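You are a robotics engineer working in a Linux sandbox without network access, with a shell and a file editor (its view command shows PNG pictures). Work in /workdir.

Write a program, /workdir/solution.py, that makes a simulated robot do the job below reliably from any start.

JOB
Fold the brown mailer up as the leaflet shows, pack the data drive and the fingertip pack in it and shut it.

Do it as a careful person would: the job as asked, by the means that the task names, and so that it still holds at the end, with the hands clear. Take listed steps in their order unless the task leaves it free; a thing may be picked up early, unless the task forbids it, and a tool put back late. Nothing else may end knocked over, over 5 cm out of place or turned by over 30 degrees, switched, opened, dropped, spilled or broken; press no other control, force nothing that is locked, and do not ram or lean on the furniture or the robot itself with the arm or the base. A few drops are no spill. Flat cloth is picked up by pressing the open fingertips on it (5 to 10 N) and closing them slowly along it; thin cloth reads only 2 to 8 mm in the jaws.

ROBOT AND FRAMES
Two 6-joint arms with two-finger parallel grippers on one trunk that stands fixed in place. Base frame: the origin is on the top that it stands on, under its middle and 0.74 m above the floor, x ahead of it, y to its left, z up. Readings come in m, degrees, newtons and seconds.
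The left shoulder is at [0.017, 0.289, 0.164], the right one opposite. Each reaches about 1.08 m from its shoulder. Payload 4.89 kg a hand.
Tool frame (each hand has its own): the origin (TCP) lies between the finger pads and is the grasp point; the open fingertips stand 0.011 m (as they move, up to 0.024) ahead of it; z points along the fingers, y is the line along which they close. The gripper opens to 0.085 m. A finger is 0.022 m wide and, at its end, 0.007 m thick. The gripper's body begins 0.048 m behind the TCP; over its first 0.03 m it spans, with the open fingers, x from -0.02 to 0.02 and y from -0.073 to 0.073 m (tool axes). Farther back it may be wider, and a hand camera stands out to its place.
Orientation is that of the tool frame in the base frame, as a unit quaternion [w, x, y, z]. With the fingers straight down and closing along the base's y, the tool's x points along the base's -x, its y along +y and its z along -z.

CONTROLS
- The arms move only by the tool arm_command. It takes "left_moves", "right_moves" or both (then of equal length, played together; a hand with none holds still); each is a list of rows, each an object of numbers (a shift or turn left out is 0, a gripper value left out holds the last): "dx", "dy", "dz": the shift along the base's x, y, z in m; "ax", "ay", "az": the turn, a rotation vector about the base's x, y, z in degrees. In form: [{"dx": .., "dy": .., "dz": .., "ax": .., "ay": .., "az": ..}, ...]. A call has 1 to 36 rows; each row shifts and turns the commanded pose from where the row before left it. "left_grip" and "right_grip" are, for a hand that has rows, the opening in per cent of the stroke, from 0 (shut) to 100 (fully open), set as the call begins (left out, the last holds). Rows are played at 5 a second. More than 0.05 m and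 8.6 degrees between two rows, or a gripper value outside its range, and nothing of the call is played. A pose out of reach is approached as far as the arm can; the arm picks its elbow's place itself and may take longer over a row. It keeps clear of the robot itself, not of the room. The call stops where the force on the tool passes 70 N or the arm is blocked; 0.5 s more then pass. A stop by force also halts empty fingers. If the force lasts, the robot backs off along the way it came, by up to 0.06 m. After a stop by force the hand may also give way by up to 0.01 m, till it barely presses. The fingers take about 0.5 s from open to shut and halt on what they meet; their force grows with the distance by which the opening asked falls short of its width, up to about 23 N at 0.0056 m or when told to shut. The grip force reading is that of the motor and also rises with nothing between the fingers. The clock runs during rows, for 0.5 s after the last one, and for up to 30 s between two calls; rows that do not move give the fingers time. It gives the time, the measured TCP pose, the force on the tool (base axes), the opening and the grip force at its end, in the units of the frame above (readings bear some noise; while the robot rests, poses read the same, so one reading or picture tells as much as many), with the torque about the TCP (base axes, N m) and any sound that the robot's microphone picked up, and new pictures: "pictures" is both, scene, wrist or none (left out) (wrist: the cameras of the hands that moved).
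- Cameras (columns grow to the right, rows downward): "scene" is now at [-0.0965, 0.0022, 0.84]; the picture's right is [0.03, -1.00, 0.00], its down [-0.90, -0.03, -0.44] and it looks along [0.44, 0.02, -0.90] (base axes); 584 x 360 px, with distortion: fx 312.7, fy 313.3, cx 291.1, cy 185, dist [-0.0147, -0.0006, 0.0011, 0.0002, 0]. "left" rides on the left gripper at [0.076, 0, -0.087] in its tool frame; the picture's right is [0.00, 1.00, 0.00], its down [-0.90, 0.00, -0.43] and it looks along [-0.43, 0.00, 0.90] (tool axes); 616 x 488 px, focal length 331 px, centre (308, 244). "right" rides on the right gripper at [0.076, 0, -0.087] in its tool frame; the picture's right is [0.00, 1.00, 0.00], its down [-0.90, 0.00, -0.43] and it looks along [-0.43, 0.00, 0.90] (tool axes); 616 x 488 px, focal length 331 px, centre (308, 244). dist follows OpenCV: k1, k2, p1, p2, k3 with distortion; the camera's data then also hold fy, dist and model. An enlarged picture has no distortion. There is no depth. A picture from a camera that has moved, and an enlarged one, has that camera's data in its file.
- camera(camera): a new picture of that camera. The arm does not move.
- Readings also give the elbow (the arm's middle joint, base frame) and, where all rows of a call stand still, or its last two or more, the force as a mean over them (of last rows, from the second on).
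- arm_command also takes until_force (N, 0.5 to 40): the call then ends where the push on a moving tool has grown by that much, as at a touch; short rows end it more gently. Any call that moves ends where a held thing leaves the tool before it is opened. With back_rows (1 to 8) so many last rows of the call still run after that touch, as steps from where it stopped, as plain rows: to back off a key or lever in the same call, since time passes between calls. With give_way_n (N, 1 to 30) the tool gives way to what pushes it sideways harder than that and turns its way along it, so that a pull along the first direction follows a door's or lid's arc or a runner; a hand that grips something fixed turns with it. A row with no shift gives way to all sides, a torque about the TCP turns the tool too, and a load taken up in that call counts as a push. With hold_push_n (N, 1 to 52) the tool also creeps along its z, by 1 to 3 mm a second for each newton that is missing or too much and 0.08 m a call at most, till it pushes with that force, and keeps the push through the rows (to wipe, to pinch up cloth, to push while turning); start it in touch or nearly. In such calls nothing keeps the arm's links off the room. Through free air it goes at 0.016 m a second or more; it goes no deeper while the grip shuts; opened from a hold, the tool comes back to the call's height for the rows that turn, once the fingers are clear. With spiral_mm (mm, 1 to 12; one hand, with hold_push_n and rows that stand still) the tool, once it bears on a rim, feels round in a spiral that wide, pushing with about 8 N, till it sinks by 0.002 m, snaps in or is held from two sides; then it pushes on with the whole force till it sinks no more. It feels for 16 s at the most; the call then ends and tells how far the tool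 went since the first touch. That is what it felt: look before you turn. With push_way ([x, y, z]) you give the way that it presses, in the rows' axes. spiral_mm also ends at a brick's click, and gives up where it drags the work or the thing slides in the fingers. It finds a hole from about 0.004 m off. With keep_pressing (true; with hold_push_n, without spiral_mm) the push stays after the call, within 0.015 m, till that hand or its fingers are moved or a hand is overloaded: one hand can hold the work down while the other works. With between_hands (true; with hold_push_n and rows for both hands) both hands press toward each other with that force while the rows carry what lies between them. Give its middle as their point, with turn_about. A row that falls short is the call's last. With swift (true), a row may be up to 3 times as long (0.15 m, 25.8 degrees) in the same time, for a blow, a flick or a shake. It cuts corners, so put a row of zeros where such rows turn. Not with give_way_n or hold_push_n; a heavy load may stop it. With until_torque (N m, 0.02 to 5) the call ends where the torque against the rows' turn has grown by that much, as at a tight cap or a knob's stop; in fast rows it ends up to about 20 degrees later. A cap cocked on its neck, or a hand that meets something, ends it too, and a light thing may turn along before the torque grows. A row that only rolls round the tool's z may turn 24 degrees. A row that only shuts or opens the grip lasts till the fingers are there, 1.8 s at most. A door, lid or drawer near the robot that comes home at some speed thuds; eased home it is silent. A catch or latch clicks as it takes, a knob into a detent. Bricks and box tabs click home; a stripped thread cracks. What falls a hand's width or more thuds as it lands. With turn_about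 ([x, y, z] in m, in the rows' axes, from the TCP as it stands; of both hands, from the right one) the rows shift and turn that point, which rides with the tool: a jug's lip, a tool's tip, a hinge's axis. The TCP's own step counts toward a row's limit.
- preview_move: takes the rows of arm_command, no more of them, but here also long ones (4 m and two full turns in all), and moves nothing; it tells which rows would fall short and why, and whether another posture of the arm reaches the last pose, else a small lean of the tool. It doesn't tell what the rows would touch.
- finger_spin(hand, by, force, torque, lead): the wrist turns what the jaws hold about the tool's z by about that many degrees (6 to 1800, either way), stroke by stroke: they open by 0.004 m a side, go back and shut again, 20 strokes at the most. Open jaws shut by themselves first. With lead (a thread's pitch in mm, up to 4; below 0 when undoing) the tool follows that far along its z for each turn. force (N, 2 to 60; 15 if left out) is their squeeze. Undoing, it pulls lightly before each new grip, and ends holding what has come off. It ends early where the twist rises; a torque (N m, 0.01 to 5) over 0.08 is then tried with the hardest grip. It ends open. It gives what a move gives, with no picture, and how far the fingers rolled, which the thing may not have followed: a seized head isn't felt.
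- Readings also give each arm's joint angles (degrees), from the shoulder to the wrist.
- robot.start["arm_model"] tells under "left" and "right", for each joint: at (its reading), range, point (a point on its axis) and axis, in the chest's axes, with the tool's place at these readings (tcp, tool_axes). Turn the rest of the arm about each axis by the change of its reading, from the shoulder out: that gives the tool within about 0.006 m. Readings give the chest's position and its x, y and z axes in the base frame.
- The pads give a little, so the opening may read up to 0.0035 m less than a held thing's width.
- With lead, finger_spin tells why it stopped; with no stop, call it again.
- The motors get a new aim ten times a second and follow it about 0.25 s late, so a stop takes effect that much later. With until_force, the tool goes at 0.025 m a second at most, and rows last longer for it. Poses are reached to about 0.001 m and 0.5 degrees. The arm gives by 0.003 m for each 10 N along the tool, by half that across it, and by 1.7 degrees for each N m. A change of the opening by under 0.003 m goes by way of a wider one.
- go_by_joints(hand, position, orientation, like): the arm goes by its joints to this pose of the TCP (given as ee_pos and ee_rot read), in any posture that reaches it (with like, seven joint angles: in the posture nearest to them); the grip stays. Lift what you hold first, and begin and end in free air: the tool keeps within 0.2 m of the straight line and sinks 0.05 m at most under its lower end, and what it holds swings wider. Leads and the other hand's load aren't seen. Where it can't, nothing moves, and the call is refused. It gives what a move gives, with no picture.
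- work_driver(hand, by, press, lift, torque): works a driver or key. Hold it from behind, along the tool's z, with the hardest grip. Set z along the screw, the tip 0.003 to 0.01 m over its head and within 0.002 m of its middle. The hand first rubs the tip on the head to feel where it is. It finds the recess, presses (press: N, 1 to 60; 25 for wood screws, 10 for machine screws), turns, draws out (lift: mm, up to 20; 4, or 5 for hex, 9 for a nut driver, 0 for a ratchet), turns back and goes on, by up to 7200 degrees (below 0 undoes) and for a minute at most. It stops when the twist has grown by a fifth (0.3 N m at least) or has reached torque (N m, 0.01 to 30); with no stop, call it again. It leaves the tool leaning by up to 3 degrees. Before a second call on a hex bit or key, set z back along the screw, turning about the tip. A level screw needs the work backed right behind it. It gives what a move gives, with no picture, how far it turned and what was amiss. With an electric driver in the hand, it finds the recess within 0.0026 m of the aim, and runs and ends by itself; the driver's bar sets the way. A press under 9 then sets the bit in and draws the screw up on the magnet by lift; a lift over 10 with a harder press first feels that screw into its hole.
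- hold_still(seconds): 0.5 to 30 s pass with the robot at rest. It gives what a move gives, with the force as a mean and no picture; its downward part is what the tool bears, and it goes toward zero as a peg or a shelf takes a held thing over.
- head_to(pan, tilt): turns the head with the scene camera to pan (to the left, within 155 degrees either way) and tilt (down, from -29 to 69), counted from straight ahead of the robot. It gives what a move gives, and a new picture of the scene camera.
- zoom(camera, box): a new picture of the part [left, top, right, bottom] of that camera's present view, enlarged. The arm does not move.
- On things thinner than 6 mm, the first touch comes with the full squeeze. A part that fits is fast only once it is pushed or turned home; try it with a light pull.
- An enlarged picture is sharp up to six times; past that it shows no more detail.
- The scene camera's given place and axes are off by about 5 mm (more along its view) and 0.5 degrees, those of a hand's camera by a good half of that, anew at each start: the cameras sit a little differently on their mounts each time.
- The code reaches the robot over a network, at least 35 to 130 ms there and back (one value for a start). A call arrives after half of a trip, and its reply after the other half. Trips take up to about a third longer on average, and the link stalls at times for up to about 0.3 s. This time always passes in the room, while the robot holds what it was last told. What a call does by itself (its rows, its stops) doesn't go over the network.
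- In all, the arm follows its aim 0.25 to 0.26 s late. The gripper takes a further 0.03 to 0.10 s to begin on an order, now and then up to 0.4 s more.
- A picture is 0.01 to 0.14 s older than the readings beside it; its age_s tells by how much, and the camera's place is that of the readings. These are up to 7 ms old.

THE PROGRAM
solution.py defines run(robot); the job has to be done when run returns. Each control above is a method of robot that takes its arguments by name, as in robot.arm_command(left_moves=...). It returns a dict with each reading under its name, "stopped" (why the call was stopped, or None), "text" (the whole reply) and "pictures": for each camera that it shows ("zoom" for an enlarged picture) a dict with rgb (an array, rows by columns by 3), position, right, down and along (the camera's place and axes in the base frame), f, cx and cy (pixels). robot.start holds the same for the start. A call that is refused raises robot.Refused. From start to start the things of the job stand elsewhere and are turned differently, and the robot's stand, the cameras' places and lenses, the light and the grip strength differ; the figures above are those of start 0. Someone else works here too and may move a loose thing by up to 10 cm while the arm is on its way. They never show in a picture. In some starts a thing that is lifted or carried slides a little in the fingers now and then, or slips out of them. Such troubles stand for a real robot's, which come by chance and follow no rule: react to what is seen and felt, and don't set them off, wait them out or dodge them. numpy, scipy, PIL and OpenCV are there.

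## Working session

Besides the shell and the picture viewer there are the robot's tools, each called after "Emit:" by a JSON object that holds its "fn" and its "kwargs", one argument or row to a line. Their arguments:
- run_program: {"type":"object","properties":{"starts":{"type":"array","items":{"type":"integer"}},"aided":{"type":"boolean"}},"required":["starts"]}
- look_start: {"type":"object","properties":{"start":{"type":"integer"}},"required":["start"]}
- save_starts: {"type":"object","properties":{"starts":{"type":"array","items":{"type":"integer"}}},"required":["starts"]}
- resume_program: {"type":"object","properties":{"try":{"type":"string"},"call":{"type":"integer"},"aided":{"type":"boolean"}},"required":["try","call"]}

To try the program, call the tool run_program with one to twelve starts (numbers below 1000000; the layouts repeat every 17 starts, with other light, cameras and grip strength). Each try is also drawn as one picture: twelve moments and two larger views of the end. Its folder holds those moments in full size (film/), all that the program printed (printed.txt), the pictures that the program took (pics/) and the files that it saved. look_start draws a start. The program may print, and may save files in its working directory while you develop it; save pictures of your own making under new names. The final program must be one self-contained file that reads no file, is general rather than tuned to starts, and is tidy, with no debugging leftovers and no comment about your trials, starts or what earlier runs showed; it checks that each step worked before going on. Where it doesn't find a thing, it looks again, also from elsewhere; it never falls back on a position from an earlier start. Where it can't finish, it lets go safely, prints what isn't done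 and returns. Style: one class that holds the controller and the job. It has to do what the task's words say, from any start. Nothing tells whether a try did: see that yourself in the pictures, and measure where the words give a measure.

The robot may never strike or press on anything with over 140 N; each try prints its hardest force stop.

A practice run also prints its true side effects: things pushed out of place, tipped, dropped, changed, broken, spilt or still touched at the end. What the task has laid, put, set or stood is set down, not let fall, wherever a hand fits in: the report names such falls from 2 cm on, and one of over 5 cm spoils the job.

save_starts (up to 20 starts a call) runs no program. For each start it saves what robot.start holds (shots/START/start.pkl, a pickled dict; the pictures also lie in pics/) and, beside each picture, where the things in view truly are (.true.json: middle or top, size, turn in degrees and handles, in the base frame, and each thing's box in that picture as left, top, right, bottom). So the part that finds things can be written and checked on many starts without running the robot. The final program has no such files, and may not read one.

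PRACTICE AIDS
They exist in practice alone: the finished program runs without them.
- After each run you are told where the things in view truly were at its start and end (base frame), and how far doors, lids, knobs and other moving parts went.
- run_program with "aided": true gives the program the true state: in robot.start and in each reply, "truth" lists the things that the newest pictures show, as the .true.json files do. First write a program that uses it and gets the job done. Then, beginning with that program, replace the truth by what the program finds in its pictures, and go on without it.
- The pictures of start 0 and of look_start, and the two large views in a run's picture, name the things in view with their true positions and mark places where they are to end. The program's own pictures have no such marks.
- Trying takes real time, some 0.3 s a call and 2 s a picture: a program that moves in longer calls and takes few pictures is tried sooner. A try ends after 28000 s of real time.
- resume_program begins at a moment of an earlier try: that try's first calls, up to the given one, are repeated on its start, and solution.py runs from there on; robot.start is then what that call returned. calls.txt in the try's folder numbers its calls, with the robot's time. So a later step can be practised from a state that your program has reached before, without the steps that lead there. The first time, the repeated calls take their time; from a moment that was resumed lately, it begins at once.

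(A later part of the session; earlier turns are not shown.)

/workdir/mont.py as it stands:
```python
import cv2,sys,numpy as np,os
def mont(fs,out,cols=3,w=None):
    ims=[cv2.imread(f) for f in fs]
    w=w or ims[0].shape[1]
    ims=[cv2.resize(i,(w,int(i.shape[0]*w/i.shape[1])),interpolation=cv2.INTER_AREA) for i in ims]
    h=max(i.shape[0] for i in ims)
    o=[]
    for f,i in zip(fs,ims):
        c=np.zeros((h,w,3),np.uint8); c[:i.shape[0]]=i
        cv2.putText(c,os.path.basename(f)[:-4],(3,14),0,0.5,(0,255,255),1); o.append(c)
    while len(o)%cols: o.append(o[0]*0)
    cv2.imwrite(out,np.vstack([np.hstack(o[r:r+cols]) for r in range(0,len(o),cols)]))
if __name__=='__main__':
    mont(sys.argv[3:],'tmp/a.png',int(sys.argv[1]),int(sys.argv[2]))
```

```bash
cd /workdir; cat src/50_control.py
```

```text
# ---------------------------------------------------------------- the controller and the job

class MailerJob:
    """A step that goes wrong raises RuntimeError; the hands are then cleared and the step begins anew."""

    def __init__(self, robot):
        self.robot = robot
        self.reply = robot.start
        self.aim = {hand: self.measured(hand) for hand in HAND}
        self.gap = {hand: self.opening(hand) for hand in HAND}
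        self.white = {}
        self.camera_error = {camera: np.zeros(6) for camera in ('scene', 'left', 'right')}
        self.scene = None
        self.edge = None
        self.place = vec(280, 0, 0)
        self.fold = {('outer', LEFT): 0, ('outer', RIGHT): 0}
        self.first_side = LEFT
        self.items = {}
        self.packed = {}
        self.tried_grasps = []
        self.clicks = 0

    # ------------------------------------------------------------ moving

    def call(self, control, **arguments):
        self.reply = getattr(self.robot, control)(**arguments)
        self.clicks += self.reply['text'].count('click')

    def measured(self, hand):
        w, x, y, z = self.reply[HAND[hand] + '_ee_rot']
        return np.array(self.reply[HAND[hand] + '_ee_pos']) * 1000, Rot.from_quat([x, y, z, w])

    def opening(self, hand):
        return self.reply[HAND[hand] + '_finger_gap'] * 1000

    def force(self, hand):
        return np.array(self.reply[HAND[hand] + '_force'])

    def wait(self, seconds):
        self.call('hold_still', seconds=seconds)

    def play(self, paths, gap=None, rest=0, carrying=False, **options):
        """Take hands along paths in the base frame, in step. Tells whether until_force ended the move."""
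        length = max(len(path) for path in paths.values()) + rest
        steps = [dict(self.aim)]
        for i in range(length):
            goals = {hand: path[min(i, len(path) - 1)] for hand, path in paths.items()}
            count = max(rows_between(steps[-1][hand], goal) for hand, goal in goals.items())
            parts = [line(steps[-1][hand], goal, count=count) for hand, goal in goals.items()]
            steps += [dict(zip(goals, poses)) for poses in zip(*parts)]
        steps = steps[1:]
        grips = {}
        if gap is not None:
            self.gap.update(dict.fromkeys(paths, gap))
            grips = {HAND[hand] + '_grip': min(gap / 0.85, 100) for hand in paths}
        while steps:
            batch, steps = steps[:36], steps[36:]
            routes = {hand: [self.aim[hand]] + [step[hand] for step in batch] for hand in paths}
            moves = {HAND[hand] + '_moves': as_rows(route) for hand, route in routes.items()}
            self.call('arm_command', **moves, **grips, **options)
            self.aim.update(batch[-1])
            grips = {}
            stop = self.reply['stopped']
            lag = max(np.linalg.norm(self.measured(hand)[0] - self.aim[hand][0]) for hand in paths)
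            if not stop and lag < 25 and 'out of reach' not in self.reply['text']:
                continue
            for hand, route in routes.items():
                row, self.aim[hand] = nearest_on(route, self.measured(hand))
                if "lies on the row's line" not in self.reply['text']:
                    self.aim[hand] = self.measured(hand)
            if stop and 'as was asked' in stop:
                return True
            if not stop or 'left the tool' not in stop or carrying:
                raise RuntimeError(stop or 'a pose is out of reach')
            return self.play({hand: [step[hand] for step in batch[row:] + steps] for hand in paths}, **options)
        return False

    def follow(self, hand, poses, **options):
        """Along poses in the box frame."""
        return self.play({hand: [to_base(self.place, pose) for pose in poses]}, **options)

    def sweep(self, hand, pose_at, start, end, step, **options):
        return self.follow(hand, [pose_at(angle) for angle in span(start, end, step)], **options)

    def reach(self, hand, pose, step=40, count=None, **options):
        """Straight to a pose in the box frame."""
        return self.play({hand: line(self.aim[hand], to_base(self.place, pose), step, count)}, **options)

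    def reach_both(self, goals, step=40, **options):
        """Both hands straight to poses in the base frame."""
        count = max(len(line(self.aim[hand], goal, step)) for hand, goal in goals.items())
        self.play({hand: line(self.aim[hand], goal, count=count) for hand, goal in goals.items()}, **options)

    def swing_both(self, goals, **options):
        count = max(len(swing(hand, self.aim[hand], goal)) for hand, goal in goals.items())
        self.play({hand: swing(hand, self.aim[hand], goal, count) for hand, goal in goals.items()}, **options)

    def swing_to(self, hand, pose, **options):
        """Through free air to a pose in the box frame."""
        self.play({hand: swing(hand, self.aim[hand], to_base(self.place, pose))}, **options)
        self.true_up(hand)

    def true_up(self, hand):
        """Stops leave the robot's commanded pose a little off the one kept here; in free air that shows."""
        error = np.linalg.norm(self.measured(hand)[0] - self.aim[hand][0])
        if error > 2:
            self.aim[hand] = line(self.aim[hand], self.measured(hand), count=2)[int(error > 4)]

    def shift(self, hand, u, v, z, **options):
        return self.reach(hand, shifted(to_box(self.place, self.aim[hand]), u, v, z), **options)

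    def withdraw(self, hand, distance, **options):
        self.play({hand: line(self.aim[hand], withdrawn(self.aim[hand], distance))}, **options)

    def grip(self, hand, gap, rest=0):
        self.play({hand: [self.aim[hand]] * 3}, gap, rest)

    def let_go(self, hand, distance=80):
        self.grip(hand, max(self.gap[hand], 50))
        self.withdraw(hand, distance)

    def holds(self, hand, width):
        return width - 8 < self.opening(hand) < width + 22

    def check_pinch(self, hand):
        if not 1 < self.opening(hand) < 6:
            raise RuntimeError(f'the {HAND[hand]} hand has no hold of the card')

    def pinch(self, hand, pose):
        """Feel the way in along the fingers to a pose in the box frame, and shut the jaws on the card."""
        if self.reach(hand, pose, until_force=8):
            raise RuntimeError(f'the {HAND[hand]} hand meets the card too early')
        self.grip(hand, 0, rest=1)
        self.check_pinch(hand)

    def carry(self, hands, goal):
        """Slide the mailer, which these hands hold, to the place goal."""
        places = [self.place] + sliding(self.place, goal, 12, 4)
        self.play({hand: [to_base(place, to_box(self.place, self.aim[hand])) for place in places] for hand in hands},
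                  rest=1)
        self.place = goal
        for hand in hands:
            self.check_pinch(hand)

    # ------------------------------------------------------------ finding ways

    def spheres(self, hand, pose=None):
        return np.vstack(arm_model(hand, pose or self.aim[hand], self.gap[hand])[1])

    def obstacles(self, mailer=None, besides=None):
        """The standing panels of the mailer (as it is, unless given) and the things that lie about."""
        plates = [plate for name, plate in (mailer or mailer_plates(self.place, self.fold)).items()
                  if name[0] not in ('ear', 'top', 'inner') and plate_corners(plate)[:, 2].max() > 10]
        return plates + [item_plates(name, place)[name] for name, place in self.items.items()
                         if name != besides and name not in self.packed]

    def way(self, hand, goal):
        return route(hand, self.aim[hand], goal, 85, self.spheres(-hand), self.obstacles(), self.edge)

    def travel(self, hand, goal, gap=None):
        """Round whatever is in the way to a pose in the base frame."""
        path = self.way(hand, goal)
        if path is None:
            raise RuntimeError(f'the {HAND[hand]} arm finds no free way')
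        self.play({hand: path}, gap)

    def park(self, hand):
        """Out of the way; further out if the mailer has come too near the usual place."""
        goal = parked(hand)
        self.travel(hand, goal if self.way(hand, goal) else shifted(goal, 90, hand * 60, 70), gap=85)
        self.true_up(hand)

    def clear_hands(self):
        """Let go of the card, back out along the fingers and park."""
        busy = [hand for hand in HAND if np.linalg.norm(self.aim[hand][0] - parked(hand)[0]) > 10]
        busy.sort(key=lambda hand: 1 < self.opening(hand) < 6)
        for hand in busy:
            try:
                if self.opening(hand) > 1:
                    self.grip(hand, min(self.opening(hand) + 25, 85))
                back = withdrawn(self.aim[hand], 70)
                if back[0][2] < 320 and sphere_gap(self.spheres(hand, back), self.spheres(-hand)) > 20:
                    self.withdraw(hand, 70)
            except RuntimeError:
                self.shift(hand, 0, 0, 30)
        for hand in sorted(busy, key=lambda hand: self.way(hand, parked(hand)) is None):
            self.park(hand)

    # ------------------------------------------------------------ looking

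    def make_view(self, camera, picture):
        rgb = picture['rgb'].astype(np.float32)
        if camera not in self.white:
            pixels = rgb[::4, ::4].reshape(-1, 3)
            self.white[camera] = np.median(pixels[pixels.min(1) >= np.percentile(pixels.min(1), 80)], 0)
        dist = picture.get('dist')
        view = corrected(dict(camera=camera, position=np.array(picture['position']) * 1000,
                              axes=np.c_[picture['right'], picture['down'], picture['along']],
                              focal=vec(picture['f'], picture.get('fy', picture['f'])),
                              centre=vec(picture['cx'], picture['cy']) - 0.5,
                              dist=np.zeros(5) if dist is None else dist, rgb=rgb / self.white[camera]),
                         self.camera_error[camera])
        view['clear'] = clear_of(view, np.vstack([MAST[:4]] + [self.spheres(hand) for hand in HAND]))
        return view

    def view(self, camera):
        return self.make_view(camera, self.robot.camera(camera=camera)['pictures'][camera])

    def zoom(self, points, margin):
        """The scene camera's enlarged view of points, with a margin in mm."""
        pixels, scale = project(self.scene, points)
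        size = vec(*self.scene['rgb'].shape[1::-1])
        low, high = pixels.min(0) - margin / scale.mean(), pixels.max(0) + margin / scale.mean()
        half = size / 2 * np.clip(((high - low) / size).max(), 0.17, 0.95)
        middle = np.clip((low + high) / 2, half, size - half)
        box = [int(value) for value in (*(middle - half), *(middle + half))]
        return self.make_view('scene', self.robot.zoom(camera='scene', box=box)['pictures']['zoom'])

    def zoom_on(self, place):
        return self.zoom(vec(*place[:2], 0)[None], 130)

    def look(self, hands=(), doubts=(), loose=(('wall', BACK),)):
        """Find the mailer's place anew, and tell how far that is from the old one.

        Each doubt lists other angles that some creases may have; those that the pictures bear out go into fold.
        So do the angles that are measured for the loose creases.
        """
        corners = np.vstack([plate_corners(plate) for plate in mailer_plates(self.place, self.fold).values()])
        hand_views = [self.view(HAND[hand]) for hand in hands]
        for margin in (30, 160):
            views = [self.zoom(corners, margin)] + hand_views
            share, place, seen = locate_mailer(views, self.place, self.fold)
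            for others in doubts:
                fits = [overlap(views, place, {**seen, **other}) for other in others]
                if max(fits) > overlap(views, place, seen) + 3:
                    self.fold.update(others[int(np.argmax(fits))])
                    share, place, seen = locate_mailer(views, place, self.fold)
            if share > 0.45:
                if share > 0.8:
                    self.fold.update({crease: seen[crease] for crease in loose if crease in seen})
                moved, self.place = place - self.place, place
                return np.linalg.norm(moved[:2]) + 3 * abs(moved[2])
        raise RuntimeError('the mailer is not seen')

    def check_place(self, hands=()):
        if self.look(hands) > 15:
            raise RuntimeError('the mailer is not where it was')

    def survey(self):
        """Find the blank, the table's edge and the things; the blank's outline also trues up the cameras."""
        self.call('head_to', pan=0, tilt=66)
        self.camera_error = dict.fromkeys(self.camera_error, np.zeros(6))
        views = []
        for vantage in ((380, 150, 22, 0), (440, 300, 0, 90)):
            self.swing_both({hand: overview(hand, *vantage) for hand in HAND}, gap=85, rest=2)
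            views += [self.view(HAND[hand]) for hand in HAND]
        self.scene = self.make_view('scene', self.robot.camera(camera='scene')['pictures']['scene'])
        views.append(self.zoom(np.array([(x, y, 0.) for x in (-40, 470) for y in (-420, 420)]), 0))
        found, _ = search_place(views[-1:], mailer_probes(views[-1], self.place, {}), np.arange(60, 450, 10),
                                np.arange(-320, 321, 10), np.arange(-180, 180, 4))
        cameras = list(self.camera_error)

        def model(values):
            errors = dict(zip(cameras, values[3:].reshape(3, 6)))
            return [corrected(view, errors[view['camera']]) for view in views], mailer_plates(values[:3], {})

        spread = [50, 50, 20, 4, 4, 8, 0.5, 0.5, 0.5] + [3, 3, 4, 0.3, 0.3, 0.3] * 2
        values, share = fit_outline(model, np.r_[found, np.zeros(18)], spread, 'brown', (30, 18, 8, 3, 3))
        if share < 0.7:
            raise RuntimeError('the flat blank is not seen')
        views = model(values)[0]
        self.place, self.camera_error = values[:3], dict(zip(cameras, values[3:].reshape(3, 6)))
        self.edge = table_edge(views[-1])
        for name in ITEMS:
            self.spot_item(name, views)
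        self.swing_both({hand: parked(hand) for hand in HAND})
        for name in ITEMS:
            if name not in self.items:
                self.find_item(name)

    def spot_item(self, name, views, last=None, least=0.7):
        """Look for a thing in views, near its last place or anywhere on the table; tell whether it is there."""
        if last is None:
            xs, ys = np.arange(-50, self.edge, 6), np.arange(-660, 661, 6)
        else:
            xs, ys = (middle + np.arange(-130, 131, 4) for middle in last[:2])
        for face_up, needed in ((True, least), (False, max(least, 0.75))):
            probes = item_probes(name, face_up)
            results = [search_place([view], probes, xs, ys, np.arange(-90, 90, 10)) for view in views]
            place, score = max(results, key=lambda result: result[1])
            if score >= needed:
                break
        else:
            return False
        views = [view for view, result in zip(views, results)
                 if result[1] > score - 0.15 and np.linalg.norm(result[0][:2] - place[:2]) < 15]
        self.items[name] = fit_outline(lambda x: (views, item_plates(name, x)), place, [10, 10, 10], ITEMS[name][1],
                                       (6, 3))[0]
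        return True

    def find_item(self, name):
        """Look for a thing where it was, then all over the table from one vantage after the other."""
        last = self.items.get(name)
        if last is not None and self.spot_item(name, [self.zoom_on(last)], last, 0.8):
            return
        side = LEFT if last is None or last[1] > 0 else RIGHT
        vantages = [(400, 200, 22, 0), (440, 520, 20, 0), (420, 400, 20, 110), (440, 60, 5, 0), (360, 330, 35, 0)]
        if last is not None and abs(last[1]) > 380:
            vantages.insert(0, vantages.pop(1))
        for vantage in vantages:
            for hand in (side, -side):
                self.travel(hand, overview(hand, *vantage), gap=85)
                half = np.array([(x, hand * y, 0.) for x in (-40, self.edge) for y in (-50, 600)])
                found = self.spot_item(name, [self.view(HAND[hand]), self.zoom(half, 0)])
                self.park(hand)
                if found:
                    return
        raise RuntimeError(f'the {name} is not seen')
```

```bash
cd /workdir; cat src/60_job.py
```

```text
    # ------------------------------------------------------------ moving the things

    def grasps(self, start, into_box):
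        """Ways to grasp a thing at start, the safest first, each with the room (mm) that the arm has to keep.

        The grasp leans along the thing's length, alike at both ends of the way so that the thing is set down flat.
        Only on the way to a spot on the table may the jaws come at it askew, and turn it as they shut.
        """
        if into_box:
            leans = (25, 0), (20, 0), (30, 0), (15, 0), (35, -8), (40, -16), (40, 0), (45, -24)
            rounds = (8, 0), (0, 0)
        else:
            leans = (25, 0), (10, 0), (35, 0), (45, 0), (55, 0), (35, 18), (48, 18)
            rounds = [*itertools.product((8, 0), (0, 12, -12, 24, -24)), (0, 32), (0, -32)]
        own = LEFT if start[1] > 0 else RIGHT
        for (room, skew), hand, (lean, offset), spin, flip in itertools.product(
                rounds, (own, -own), leans, (180, 0), (0, 180)):
            grasp = lean, spin, offset, skew
            pick = item_grasp(start + vec(0, 0, flip), 2, *grasp)
            if arm_model(hand, pick, 85)[0] and not any(alike(pick, tried) for tried in self.tried_grasps):
                yield room, dict(hand=hand, flip=flip, grasp=grasp, pick=pick)

    def plan_transfer(self, name, goals, height, mailer=None):
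        """A way to take a thing at this height to one of the places in goals: on the table, or in the given mailer."""
        start, width = self.items[name], ITEMS[name][2]
        surface = CARD if mailer else 0
        plates = self.obstacles(mailer, besides=name)
        body = rods(*[(vec(-35, y, 10), vec(35, y, 10), 12, 4) for y in (-16, 16)])
        for room, plan in self.grasps(start, into_box=bool(mailer)):
            hand, pick, grasp = plan['hand'], plan['pick'], plan['grasp'][:3]
            held = item_grasp(vec(0, 0, 0), 2, *grasp)
            load = np.c_[held[1].inv().apply(body[:, :3] - held[0]), body[:, 3]]
            for x, y, z in ((430, 320, 260), (540, 450, 330), (380, 600, 330), (600, 200, 400)):
                aside = vec(x, -hand * y, z), parked(-hand)[1]
                around = self.spheres(-hand, aside), plates, self.edge
                if (path_clearance(hand, column(pick, (85, 40, 0)), 85, *around) < room
                        or not route(hand, parked(hand), shifted(pick, 0, 0, 70), 85, *around)):
                    continue
                for goal in goals:
                    put = item_grasp(goal, surface + 2, *grasp)
                    if path_clearance(hand, column(put, (85, 50, 25, 0)), width + 8, *around) < room / 2:
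                        continue
                    carry = route(hand, shifted(pick, 0, 0, height), shifted(put, 0, 0, height - surface),
                                  width, *around, load)
                    if carry and all(pose[0][0] < max(self.edge - 15, pick[0][0]) for pose in carry):
                        return dict(plan, aside=aside, height=height, carry=carry, put=put, goal=goal)
        return None

    def close_on(self, name, plan):
        """Take a last look at a thing from just above it, feel the way down round it, and shut the jaws."""
        hand, planned = plan['hand'], self.items[name]

        def grasp(z):
            yaw = planned[2] + wrap(self.items[name][2] - planned[2], 180) + plan['flip']
            return item_grasp(vec(*self.items[name][:2], yaw), z, *plan['grasp'])

        self.tried_grasps.append(plan['pick'])
        self.travel(-hand, plan['aside'])
        self.travel(hand, grasp(72), gap=85)
        there = self.spot_item(name, [self.view(HAND[hand]), self.zoom_on(planned)], planned, 0.45)
        moved = self.items[name] - planned
        if not there or np.linalg.norm(moved[:2]) > 20 or abs(wrap(moved[2], 180)) > 12:
            raise RuntimeError(f'the {name} is not where it was')
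        self.play({hand: [grasp(z) for z in (72, 50, 25)]})
        if self.play({hand: line(self.aim[hand], grasp(2), 5)}, until_force=8):
            self.play({hand: column(self.aim[hand], (20, 40))})
            raise RuntimeError(f'a finger meets something on the way down to the {name}')
        for gap in (ITEMS[name][2] + 16, ITEMS[name][2] + 5):
            self.play({hand: column(grasp(2), (0, 0))}, gap)
        self.grip(hand, 0, rest=1)

    def transfer(self, name, plan):
        """Carry a thing along a plan. If the way is barred, it is taken back and set down where it lay."""
        hand, width = plan['hand'], ITEMS[name][2]

        def check_hold():
            if not self.holds(hand, width):
                raise RuntimeError(f'the {name} is not in the jaws')

        def lower(pose):
            self.play({hand: line(self.aim[hand], shifted(pose, 0, 0, -3), 10)}, until_force=5, carrying=True)
            return self.aim[hand][0][2] - pose[0][2]

        self.close_on(name, plan)
        pick = self.aim[hand]
        lift = column(pick, span(0, plan['height'], 15))
        try:
            for path in (lift, plan['carry']):
                check_hold()
                self.play({hand: path}, carrying=True)
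            check_hold()
            if lower(plan['put']) > 28:
                raise RuntimeError(f'the {name} caught on something on its way down')
            self.items[name] = plan['goal']
        except RuntimeError:
            if self.holds(hand, width):
                way = [pick, *lift, *plan['carry'], plan['put']]
                self.play({hand: way[nearest_on(way, self.aim[hand])[0]:0:-1] + lift[:1]}, carrying=True)
                lower(pick)
            raise
        finally:
            self.grip(hand, min(max(self.opening(hand), width) + 10, 85))
            rise = max(plan['height'] + 28 - self.aim[hand][0][2], 35)
            self.play({hand: column(self.aim[hand], span(0, rise, 15))})

    def relocate(self, name):
        """Set a thing down at a spot that is clear of the blank's sweep and easy to pick from."""
        side = LEFT if self.items[name][1] > 0 else RIGHT
        spots = [vec(x, side * y, yaw)
                 for y in (405, 370) for x in (min(self.edge - 62, 300), 265) for yaw in (0, -side * 25)]
        others = [place for other, place in self.items.items() if other != name]
        spots = [spot for spot in spots if all(np.linalg.norm(spot[:2] - place[:2]) > 100 for place in others)]
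        plan = spots and self.plan_transfer(name, spots, 20)
        if not plan:
            raise RuntimeError(f'no hand can take the {name} where it lies')
        self.transfer(name, plan)
        self.park(plan['hand'])
        self.park(-plan['hand'])
        self.find_item(name)

    def plan_packing(self, name, place, fold):
        """The way into the free half of the box that stands at place."""
        sides = [LEFT, RIGHT] if self.items[name][1] > 0 else [RIGHT, LEFT]
        for _, v in self.packed.values():
            sides = [-np.sign(v)]
        goals = [place + rz(place[2]).apply((-4, side * 35, 0)) for side in sides]
        return self.plan_transfer(name, goals, 85, mailer_plates(place, fold))

    def look_inside(self, name):
        """Tell whether a thing lies in the box."""
        hand = max(HAND, key=lambda hand: np.linalg.norm(self.aim[hand][0] - parked(hand)[0]) - self.aim[hand][0][2])
        self.park(-hand)
        self.travel(hand, overview(hand, self.place[0] + 120, hand * self.place[1] + 20, 22, 0), gap=85)
        found = inside_box(self.view(HAND[hand]), self.place, name)
        self.park(hand)
        if found is not None:
            self.packed[name] = found
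        return found is not None

    def pack(self, name, again):
        self.square_up()
        if again:
            if self.look_inside(name):
                return
            self.find_item(name)
        plan = self.plan_packing(name, self.place, self.fold)
        if not plan:
            self.relocate(name)
            plan = self.plan_packing(name, self.place, self.fold)
        if not plan:
            raise RuntimeError(f'no way is found to take the {name} into the box')
        self.transfer(name, plan)
        if not self.look_inside(name):
            raise RuntimeError(f'the {name} is not seen in the box')

    # ------------------------------------------------------------ the flat blank and its end walls

    def corner_fingers(self, side, place, room, heights):
        """A finger of each hand at opposite corners of the blank, in the base frame.

        It is lower where the card sags over the table's edge, and leans more where it is near its own shoulder.
        """
        goals = {}
        for hand in HAND:
            corner = to_base(place, (vec(-hand * side * 76, hand * 180, 0), DOWN))[0]
            sag = np.clip((corner[0] - self.edge - 20) / 4, 0, 5)
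            least = np.interp(np.hypot(corner[0] - 60, corner[1] - 420 * hand), [170, 270], [30, 10])
            for lean in np.arange(least, 38, 2):
                goals[hand] = to_base(place, corner_finger(hand, side, room, heights[hand] - sag, lean))
                if clearance(hand, goals[hand], 0, MAST[-1:], [], self.edge) > 0:
                    break
        return goals

    def plan_turn(self):
        """Which side's ears to hang over the table's edge, the blank's places on its way there, and what is in the way.

        A blank that lies near a shoulder is slid toward the middle before it is turned.
        """
        plans = []
        for side, offset, slide in itertools.product((LEFT, RIGHT), (90, 60, 30, 0), (0, 0.6, 1)):
            goal = vec(self.edge - 63, -side * offset, -90 * side)
            if not all(arm_model(-end * side, to_base(goal, ear_pinch(end, side, angle, away)), 30)[0]
                       for end in (FRONT, BACK) for angle, away in ((0, 60), (30, 70), (45, 0), (90, 0), (135, 0))):
                continue
            between = self.place + slide * vec(self.edge - 110 - self.place[0], -self.place[1], 0)
            places = sliding(self.place, between) + sliding(between, goal)
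            room, gaps = 20, dict.fromkeys(self.items, 25)
            for place in [self.place] + places[::-4]:
                fingers = self.corner_fingers(side, place, 6, dict.fromkeys(HAND, 5))
                for hand in HAND:
                    other = self.spheres(-hand, fingers[-hand])
                    room = min(room, clearance(hand, fingers[hand], 0, other, [], self.edge))
                plates = mailer_plates(place, {}).values()
                for name, lies in self.items.items():
                    rim = rz(lies[2]).apply(ring(*ITEMS[name][0][:2], 2)) + vec(*lies[:2], 0)
                    gaps[name] = min(gaps[name], *(plate_distance(plate, rim).min() for plate in plates))
            in_way = [name for name, gap in gaps.items() if gap < 4]
            score = (room + 20 * min(room, 0) + sum(gaps.values()) / 4 - 25 * len(in_way) - 15 * slide
                     - abs(goal[2] - self.place[2]) / 8)
            plans.append((score, side, places, in_way))
        return max(plans, key=lambda plan: plan[0])[1:]

    def turn_blank(self):
        """Slide the blank, caged between two fingers, until the ears of one side hang over the table's edge."""
        side, places, in_way = self.plan_turn()
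        self.first_side, goal = side, places[-1]
        if near(self.place, goal, 10, 4):
            return goal
        for name in ITEMS:
            if name in in_way or not self.plan_packing(name, self.packing_place(), FORMED):
                self.find_item(name)
                self.relocate(name)
                self.check_place(HAND)

        def fingers_to(room, z, **options):
            self.reach_both(self.corner_fingers(side, self.place, room, dict.fromkeys(HAND, z)), **options)

        self.swing_both(self.corner_fingers(side, self.place, 12, dict.fromkeys(HAND, 80)), gap=0)
        self.check_place(HAND)
        fingers_to(12, 6)
        fingers_to(12, -2, step=3, rest=1)
        fingers_to(1.5, -0.3, step=3, rest=1)
        heights = dict.fromkeys(HAND, -0.3)
        for stretch in np.array_split(places, len(places) // 8 + 1):
            steps = [self.corner_fingers(side, place, 1.5, heights) for place in stretch]
            self.play({hand: [step[hand] for step in steps] for hand in HAND})
            self.place = stretch[-1]
            for hand in HAND:
                position, push = self.measured(hand)[0], self.force(hand)[2]
                if position[0] < self.edge:
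                    above = position[2] - self.aim[hand][0][2] + heights[hand] + 0.3
                    change = max(push - 2, 0) / 2.7 if push > 1.5 else -above
                    heights[hand] = np.clip(heights[hand] + 0.7 * change, -2.5, 1.5)
        fingers_to(6, 4)
        fingers_to(10, 120)
        return goal

    def fold_end_walls(self, again):
        """Pinch an ear of each end wall and fold the wall far over, so that it springs back to upright."""
        self.look(HAND, WALL_DOUBTS if again else ())
        flat = not any(self.fold.get(('wall', end)) for end in (FRONT, BACK))
        goal = self.turn_blank() if flat else self.place
        side = self.first_side
        hands = {BACK: side, FRONT: -side}
        above = {hand: (vec(end * 150, side * 200, 180), pointing((0, -0.4 * side, -1), (end, 0, 0)))
                 for end, hand in hands.items()}
        self.swing_both({hand: to_base(self.place, pose) for hand, pose in above.items()})
        self.look()
        if not near(self.place, goal, 14, 5):
            raise RuntimeError('the blank is not at the edge of the table')
        angles = {end: self.fold.get(('wall', end), 0) for end in hands}

        def pinches(least, away):
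            return {hand: to_base(self.place, ear_pinch(end, side, max(angles[end], least), away))
                    for end, hand in hands.items()}

        def fold(end, angle):
            self.sweep(hands[end], lambda a: ear_pinch(end, side, a), angles[end], angle, 6, rest=1)
            angles[end] = self.fold['wall', end] = angle
            self.check_pinch(hands[end])

        self.reach_both(pinches(30, 70), gap=30)
        self.reach_both(pinches(0, 60))
        self.reach_both(pinches(0, 0), step=15, rest=1)
        self.reach_both(pinches(0, 0), gap=0, rest=2)
        for hand in HAND:
            self.check_pinch(hand)
        self.check_place()
        for end, seconds, after in ((FRONT, 6, 40), (BACK, 5, 76)):
            fold(end, 135)
            self.wait(seconds)
            fold(end, after)
        self.carry(HAND, vec(self.edge - 73, np.clip(goal[1], -30, 30), -90 * side))
        self.let_go(side, 70)
        self.overfold_back_wall(side)
        fold(FRONT, 75)
        self.let_go(-side, 70)
        self.fold.update({('wall', FRONT): 80, ('wall', BACK): 85, 'lid': 0})
        self.look(doubts=WALL_DOUBTS)
        if self.fold['wall', FRONT] < 60 or self.fold['wall', BACK] < 70:
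            raise RuntimeError('the end walls do not stand')

    def overfold_back_wall(self, hand):
        """The lid's weight pulls the back wall down, so it is pushed further over than a pinch can take it.

        The hard last part of the push goes straight down, so that the mailer doesn't slide away from it.
        """
        start = back_wall_push(hand, 68, 12)
        self.swing_to(hand, shifted(start, -30, hand * 150, 30), gap=0)
        self.reach(hand, start)
        self.sweep(hand, lambda a: back_wall_push(hand, a), 68, 138, 5)
        self.shift(hand, 0, 0, -24.5, step=4, rest=1)
        self.wait(8)
        self.sweep(hand, lambda a: back_wall_push(hand, a), 143, 78, 5)
        self.shift(hand, -20, hand * 190, 60)

    # ------------------------------------------------------------ the side walls

    def packing_place(self):
        return vec(self.edge - 95, 0, 0)

    def hold_front_wall(self, hand):
        angle = self.fold['wall', FRONT]
        self.shift(hand, 0, 0, 50)
        self.swing_to(hand, front_wall_pinch(hand, angle, 80), gap=60)
        self.check_place()
        self.pinch(hand, front_wall_pinch(hand, angle))
        self.sweep(hand, lambda a: front_wall_pinch(hand, a), angle, 89, 7.5, rest=1)
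        self.fold['wall', FRONT] = 89
        self.check_place()

    def square_up(self):
        """Find the open box, and slide it back to its place if it has left it."""
        self.look(HAND)
        off = self.place - self.packing_place()
        if not -10 < off[0] < 28 or abs(off[1]) > 12 or abs(off[2]) > 5:
            hand = LEFT if off[1] > 0 else RIGHT
            self.hold_front_wall(hand)
            self.carry([hand], self.packing_place())
            self.let_go(hand)
            self.park(hand)
            self.look(HAND)

    def fold_ear(self, end, side):
        """Push an ear far over, so that it springs back to square."""
        wall, start = self.fold['wall', end], -25 if end == BACK else -5
        first = ear_push(end, side, start, wall, 8)
        outside = shifted(first, end * (22 if end == BACK else 6), 0, 0)
        self.swing_to(side, shifted(outside, 0, side * 80, 60), gap=0)
        self.reach(side, outside)
        self.reach(side, first, step=10)
        self.sweep(side, lambda a: ear_push(end, side, a, wall), start, 153, 7, rest=1)
        self.wait(6)
        self.sweep(side, lambda a: ear_push(end, side, a, wall), 153, 65, 10)
        self.shift(side, 0, side * 50, 50)
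        self.fold['ear', end, side] = 89

    def right_back_wall(self, side):
        """Push the lid's wing forward, so that the back ear lies low enough for the side wall to roll over it."""
        def at(u, up=0):
            return touching((u, side * 122, 145 + up), (-1, 0, 0), leaning(side, 0, 10))

        self.swing_to(side, shifted(at(-110, 60), 0, side * 70, 0), gap=0)
        self.reach(side, at(-135, 40))
        self.reach(side, at(-130))
        self.reach(side, at(-56), step=12, rest=3)
        self.reach(side, at(-95), step=4)
        self.shift(side, 0, side * 80, 0)
        self.fold['wall', BACK] = 86

    def roll_side(self, side):
        """Raise the outer wall from below, then roll the inner wall over the ears between the closing fingers."""
        self.clicks = 0
        self.swing_to(side, (vec(30, side * 290, 60), from_side(side, 70)), gap=0)
        self.reach(side, (vec(30, side * 285, -50), from_side(side, 100)))
        self.reach(side, side_wall_push(side, 0, 25))
        self.sweep(side, lambda a: side_wall_push(side, a), 0, 90, 6, rest=1)
        self.wait(3)
        self.shift(side, 0, 0, 15, count=2, gap=50)
        first, inward = (50, 4) if self.fold.get(('inner', side)) else (80, 0)
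        self.reach(side, shifted(side_roll(side, 0, first), 0, -side * inward, 0), count=5, gap=first, rest=1)
        self.fold.update(side_angles(side, 90, 88, 92))
        for gap, start, end, bias in ((first, 0, 90, inward), (55, 90, 122, inward), (38, 122, 146, 0)):
            self.sweep(side, lambda bend: shifted(side_roll(side, bend, gap), 0, -side * bias, 0), start, end, 7,
                       gap=gap, rest=1)
            if self.opening(side) > gap + 5 or np.linalg.norm(self.force(side)) > 13:
                break
        else:
            self.squeeze_side(side)
        self.grip(side, min(self.opening(side) + 28, 85))
        self.withdraw(side, 90)

    def squeeze_side(self, side):
        """Bring the tabs over the floor into their slots. Where they stick, rocking the jaws eases them on."""
        for gap in (38, 28, 19):
            self.reach(side, side_squeeze(side, gap), count=3, gap=gap, rest=1)
        self.reach(side, side_squeeze(side, max(self.opening(side) - 9, 10)), count=3, gap=0, rest=2)
        for _ in range(5):
            if self.opening(side) < 11:
                break
            gap = max(self.opening(side) - 6, 10)
            self.follow(side, [side_squeeze(side, gap, tilt) for tilt in (-3, -6, -3, 0, 3, 6, 6, 3, 0)], rest=1)
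        self.reach(side, side_squeeze(side, max(self.opening(side), 10)), rest=1)
        self.grip(side, 8, rest=2)
        self.grip(side, 12)

    def seat_tabs(self, side):
        """Press on the wall's top until both tabs have clicked home; tell whether the wall stays locked."""
        for v in (103, 101, 105):
            top = touching((-15, side * v, 66), UP, from_side(side, 0, 15))
            self.reach(side, shifted(top, 0, 0, 14), gap=0)
            self.reach(side, shifted(top, 0, 0, -9), step=3, rest=3)
            self.reach(side, top, step=4)
            self.shift(side, 0, 0, 50)
            self.shift(side, 30, side * 60, 80)
            if not self.side_locked(side):
                return False
            if self.clicks >= 2:
                break
        return True

    def side_locked(self, side):
        self.look(doubts=[side_doubts(side)])
        return self.fold['outer', side] > 80

    def close_side(self, side, again):
        """One hand holds the box by its front wall and turns this side to the table's edge; the other folds."""
        holder = -side
        if again or side != self.first_side:
            self.look(HAND, [side_doubts(side)] if again else ())
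        self.hold_front_wall(holder)
        if self.fold['outer', side] < 80:
            self.carry([holder], vec(self.edge - 83, 0, -50 * side))
            self.look()
            for _ in range(3):
                for end in (BACK, FRONT):
                    if self.fold.get(('ear', end, side), 0) < 60:
                        self.fold_ear(end, side)
                self.look(HAND, [[{('ear', end, side): angle} for angle in (-15, 10, 35)] for end in (BACK, FRONT)])
                if min(self.fold['ear', end, side] for end in (BACK, FRONT)) > 60:
                    break
            else:
                raise RuntimeError('an ear is not folded in')
            if again or side == self.first_side:
                self.right_back_wall(side)
            self.roll_side(side)
            if not (self.side_locked(side) and self.seat_tabs(side)):
                raise RuntimeError('the side wall springs open again')
            self.fold['wall', BACK] = 89
            self.park(side)
        self.carry([holder], vec(self.edge - 83, 30 * side, 0) if side == self.first_side else self.packing_place())
        self.let_go(holder)
        self.park(holder)

    # ------------------------------------------------------------ the lid

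    def hold_tuck(self, hand, depth):
        pinch = tuck_pinch(hand, depth)
        self.swing_to(hand, withdrawn(pinch, depth + 30), gap=80)
        self.check_place()
        self.pinch(hand, pinch)
        self.check_place()

    def fold_wing(self, side):
        """One hand holds the lid by its tuck flap; the other folds the wing far over, so that it stays square."""
        self.square_up()
        self.hold_tuck(-side, 66)
        start = wing_push(side, -5, 12)
        self.swing_to(side, shifted(start, 30, side * 20, 110), gap=0)
        self.reach(side, shifted(start, 0, 0, 70))
        self.reach(side, start)
        self.sweep(side, lambda a: wing_push(side, a), -5, 160, 8, rest=1)
        self.wait(6)
        self.sweep(side, lambda a: wing_push(side, a), 160, 70, 12)
        self.shift(side, 20, side * 20, 90)
        self.fold['wing', side] = 92
        self.park(side)
        self.let_go(-side, 90)
        self.park(-side)
        self.look(HAND, [[{('wing', side): angle} for angle in (0, 30, 55)]])
        if self.fold['wing', side] < 80:
            raise RuntimeError('the wing is not folded in')

    def crease_tuck(self, hand):
        """Fold the tuck flap only to square: its spring against the front wall is what holds the lid shut."""
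        self.hold_tuck(hand, 38)
        self.sweep(hand, lambda a: tuck_pinch(hand, 38, min(a, 18), max(a - 18, 0.3 * a)), 0, 122, 6, rest=1)
        self.wait(4)
        self.sweep(hand, lambda a: tuck_pinch(hand, 38, 6 + (a - 56) / 4, a), 104, 56, 6)
        self.let_go(hand, 60)
        self.fold.update(lid=3, tuck=58)

    def find_lid(self, hands):
        self.look(hands, LID_DOUBTS, loose=('lid', 'tuck'))

    def shut_lid(self, again):
        """One hand steers the tuck flap in behind the front wall while the other backs the box."""
        self.fold.setdefault('tuck', 0)
        if again:
            if self.fold['lid'] < 68:
                self.fold.update(lid=self.fold['lid'] / 2, tuck=min(self.fold['tuck'], 62))
            self.find_lid(HAND)
        if self.fold['lid'] < 12:
            self.square_up()
        pusher = LEFT if self.place[1] > 12 else RIGHT
        if self.fold['tuck'] < 40:
            self.crease_tuck(pusher)
            self.find_lid([-pusher])
            if self.fold['tuck'] < 40:
                raise RuntimeError('the tuck flap is not folded')
        if self.fold['lid'] < 68:
            self.tuck_in(pusher, -pusher)
        else:
            self.swing_to(pusher, shifted(lid_press(pusher, 81), 0, 0, 60), gap=LID_GAP)
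            self.reach(pusher, lid_press(pusher, 81), step=5)
        self.sweep(pusher, lambda a: lid_press(pusher, a), 81, 91, 1.2, rest=1)
        self.wait(8)
        self.fold.update(lid=89, tuck=91)
        self.shift(pusher, 0, 0, 8, step=4)
        self.shift(pusher, 0, 0, 72)
        self.park(pusher)
        self.wait(5)
        self.find_lid(HAND)
        if self.fold['lid'] < 84:
            raise RuntimeError('the lid does not stay shut')

    def tuck_in(self, pusher, backer):
        """The front finger first bends the flap down, so that the rear one lies behind the lid and drives it.

        On a lid that already leans, that push would slide the box, so it waits for the backer.
        """
        def bent(lid):
            return np.interp(lid, [55, 66, 73], [110, 115, 112])

        def push_on(low, high):
            stretch = [angles for angles in way if low < angles[0] <= high]
            if stretch:
                self.follow(pusher, [tuck_push(pusher, *angles) for angles in stretch], rest=1)
                self.fold.update(lid=stretch[-1][0] - 4, tuck=stretch[-1][1])

        first = lid, tuck = min(self.fold['lid'] + 1, 60), self.fold['tuck'] - 2
        way = [first] if lid < 18 or lid > 35 else list(np.linspace(first, (35, tuck + 35 - lid), 10))
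        lid, tuck = way[-1]
        way += [(lid, angle) for angle in span(tuck, bent(lid), 5)] + [(a, bent(a)) for a in span(lid, 74, 1.5)]
        self.swing_to(pusher, shifted(tuck_push(pusher, *first, 40), 50, 0, 30), gap=LID_GAP)
        self.reach(pusher, tuck_push(pusher, *first, 25))
        self.check_place([backer])
        self.reach(pusher, tuck_push(pusher, *first))
        push_on(-90, 34)
        stop = touching((-68, backer * 25, 45), (-1, 0, 0), leaning(backer, -4, 14), 85)
        self.travel(backer, to_base(self.place, shifted(stop, -15, backer * 70, 190)), gap=85)
        self.reach(backer, shifted(stop, -12, backer * 15, 80))
        self.reach(backer, shifted(stop, -12, 0, 0))
        self.reach(backer, stop, step=4)
        pressed = max(53, lid)
        push_on(34, pressed)
        lag = {hand: rz(-self.place[2]).apply(self.measured(hand)[0] - self.aim[hand][0])[0] for hand in HAND}
        self.place = self.place + vec(*cs(self.place[2]), 0) * (lag[backer] - lag[pusher] - 1.5)
        push_on(pressed, 75)
        self.sweep(pusher, lambda a: lid_press(pusher, a), 73.5, 81, 0.7, rest=1)
        self.fold.update(lid=80, tuck=96)
        self.reach(backer, shifted(stop, -12, 0, 0))
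        self.reach(backer, shifted(stop, -12, backer * 40, 190))
        self.park(backer)

    # ------------------------------------------------------------ the whole job

    def steps(self):
        """What is to be done, the method that does it (told whether it is a repeat), and how often it may be tried."""
        return [
            ('finding the blank and the things', lambda again: self.survey(), 3),
            ('folding the front and back walls', self.fold_end_walls, 5),
            ('closing the first side wall', lambda again: self.close_side(self.first_side, again), 7),
            ('closing the second side wall', lambda again: self.close_side(-self.first_side, again), 7),
            *[(f'packing the {name}', lambda again, name=name: self.pack(name, again), 6) for name in ITEMS],
            *[(f'folding the {HAND[side]} wing', lambda again, side=side: self.fold_wing(side), 4) for side in HAND],
            ('shutting the lid', self.shut_lid, 5),
        ]

    def attempt(self, title, step, tries):
        blocks = 0
        for number in range(tries):
            try:
                if number:
                    self.clear_hands()
                step(number > 0)
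                return True
            except (RuntimeError, self.robot.Refused) as setback:
                print(f'While {title}: {setback}')
                blocks += 'blocked' in str(setback)
                if blocks > 1:
                    break
        return False

    def run(self):
        steps = self.steps()
        for number, (title, step, tries) in enumerate(steps):
            if not self.attempt(title, step, tries):
                self.attempt('letting go', lambda again: self.clear_hands(), 1)
                print('Not done:', ', '.join(title for title, _, _ in steps[number:]))
                return
        print('The mailer is folded, packed and shut.')


def run(robot):
    MailerJob(robot).run()
```

```bash
cd /workdir; python mont.py 3 520 runs/054_start1003/pics/296_left.png runs/054_start1004/pics/304_left.png runs/054_start1005/pics/292_left.png runs/054_start1006/pics/268_left.png runs/054_start1007/pics/307_left.png runs/054_start1008/pics/341_left.png runs/054_start1009/pics/293_left.png runs/054_start1010/pics/375_left.png runs/054_start1011/pics/298_left.png; cp tmp/a.png tmp/inside054.png; python mont.py 3 520 runs/054_start1003/pics/386_zoom.png runs/054_start1004/pics/395_zoom.png runs/054_start1005/pics/383_zoom.png runs/054_start1006/pics/359_zoom.png runs/054_start1007/pics/397_zoom.png runs/054_start1008/pics/432_zoom.png runs/054_start1009/pics/384_zoom.png runs/054_start1010/pics/466_zoom.png runs/054_start1011/pics/388_zoom.png; cp tmp/a.png tmp/end054.png
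```

```text
(no output)
```

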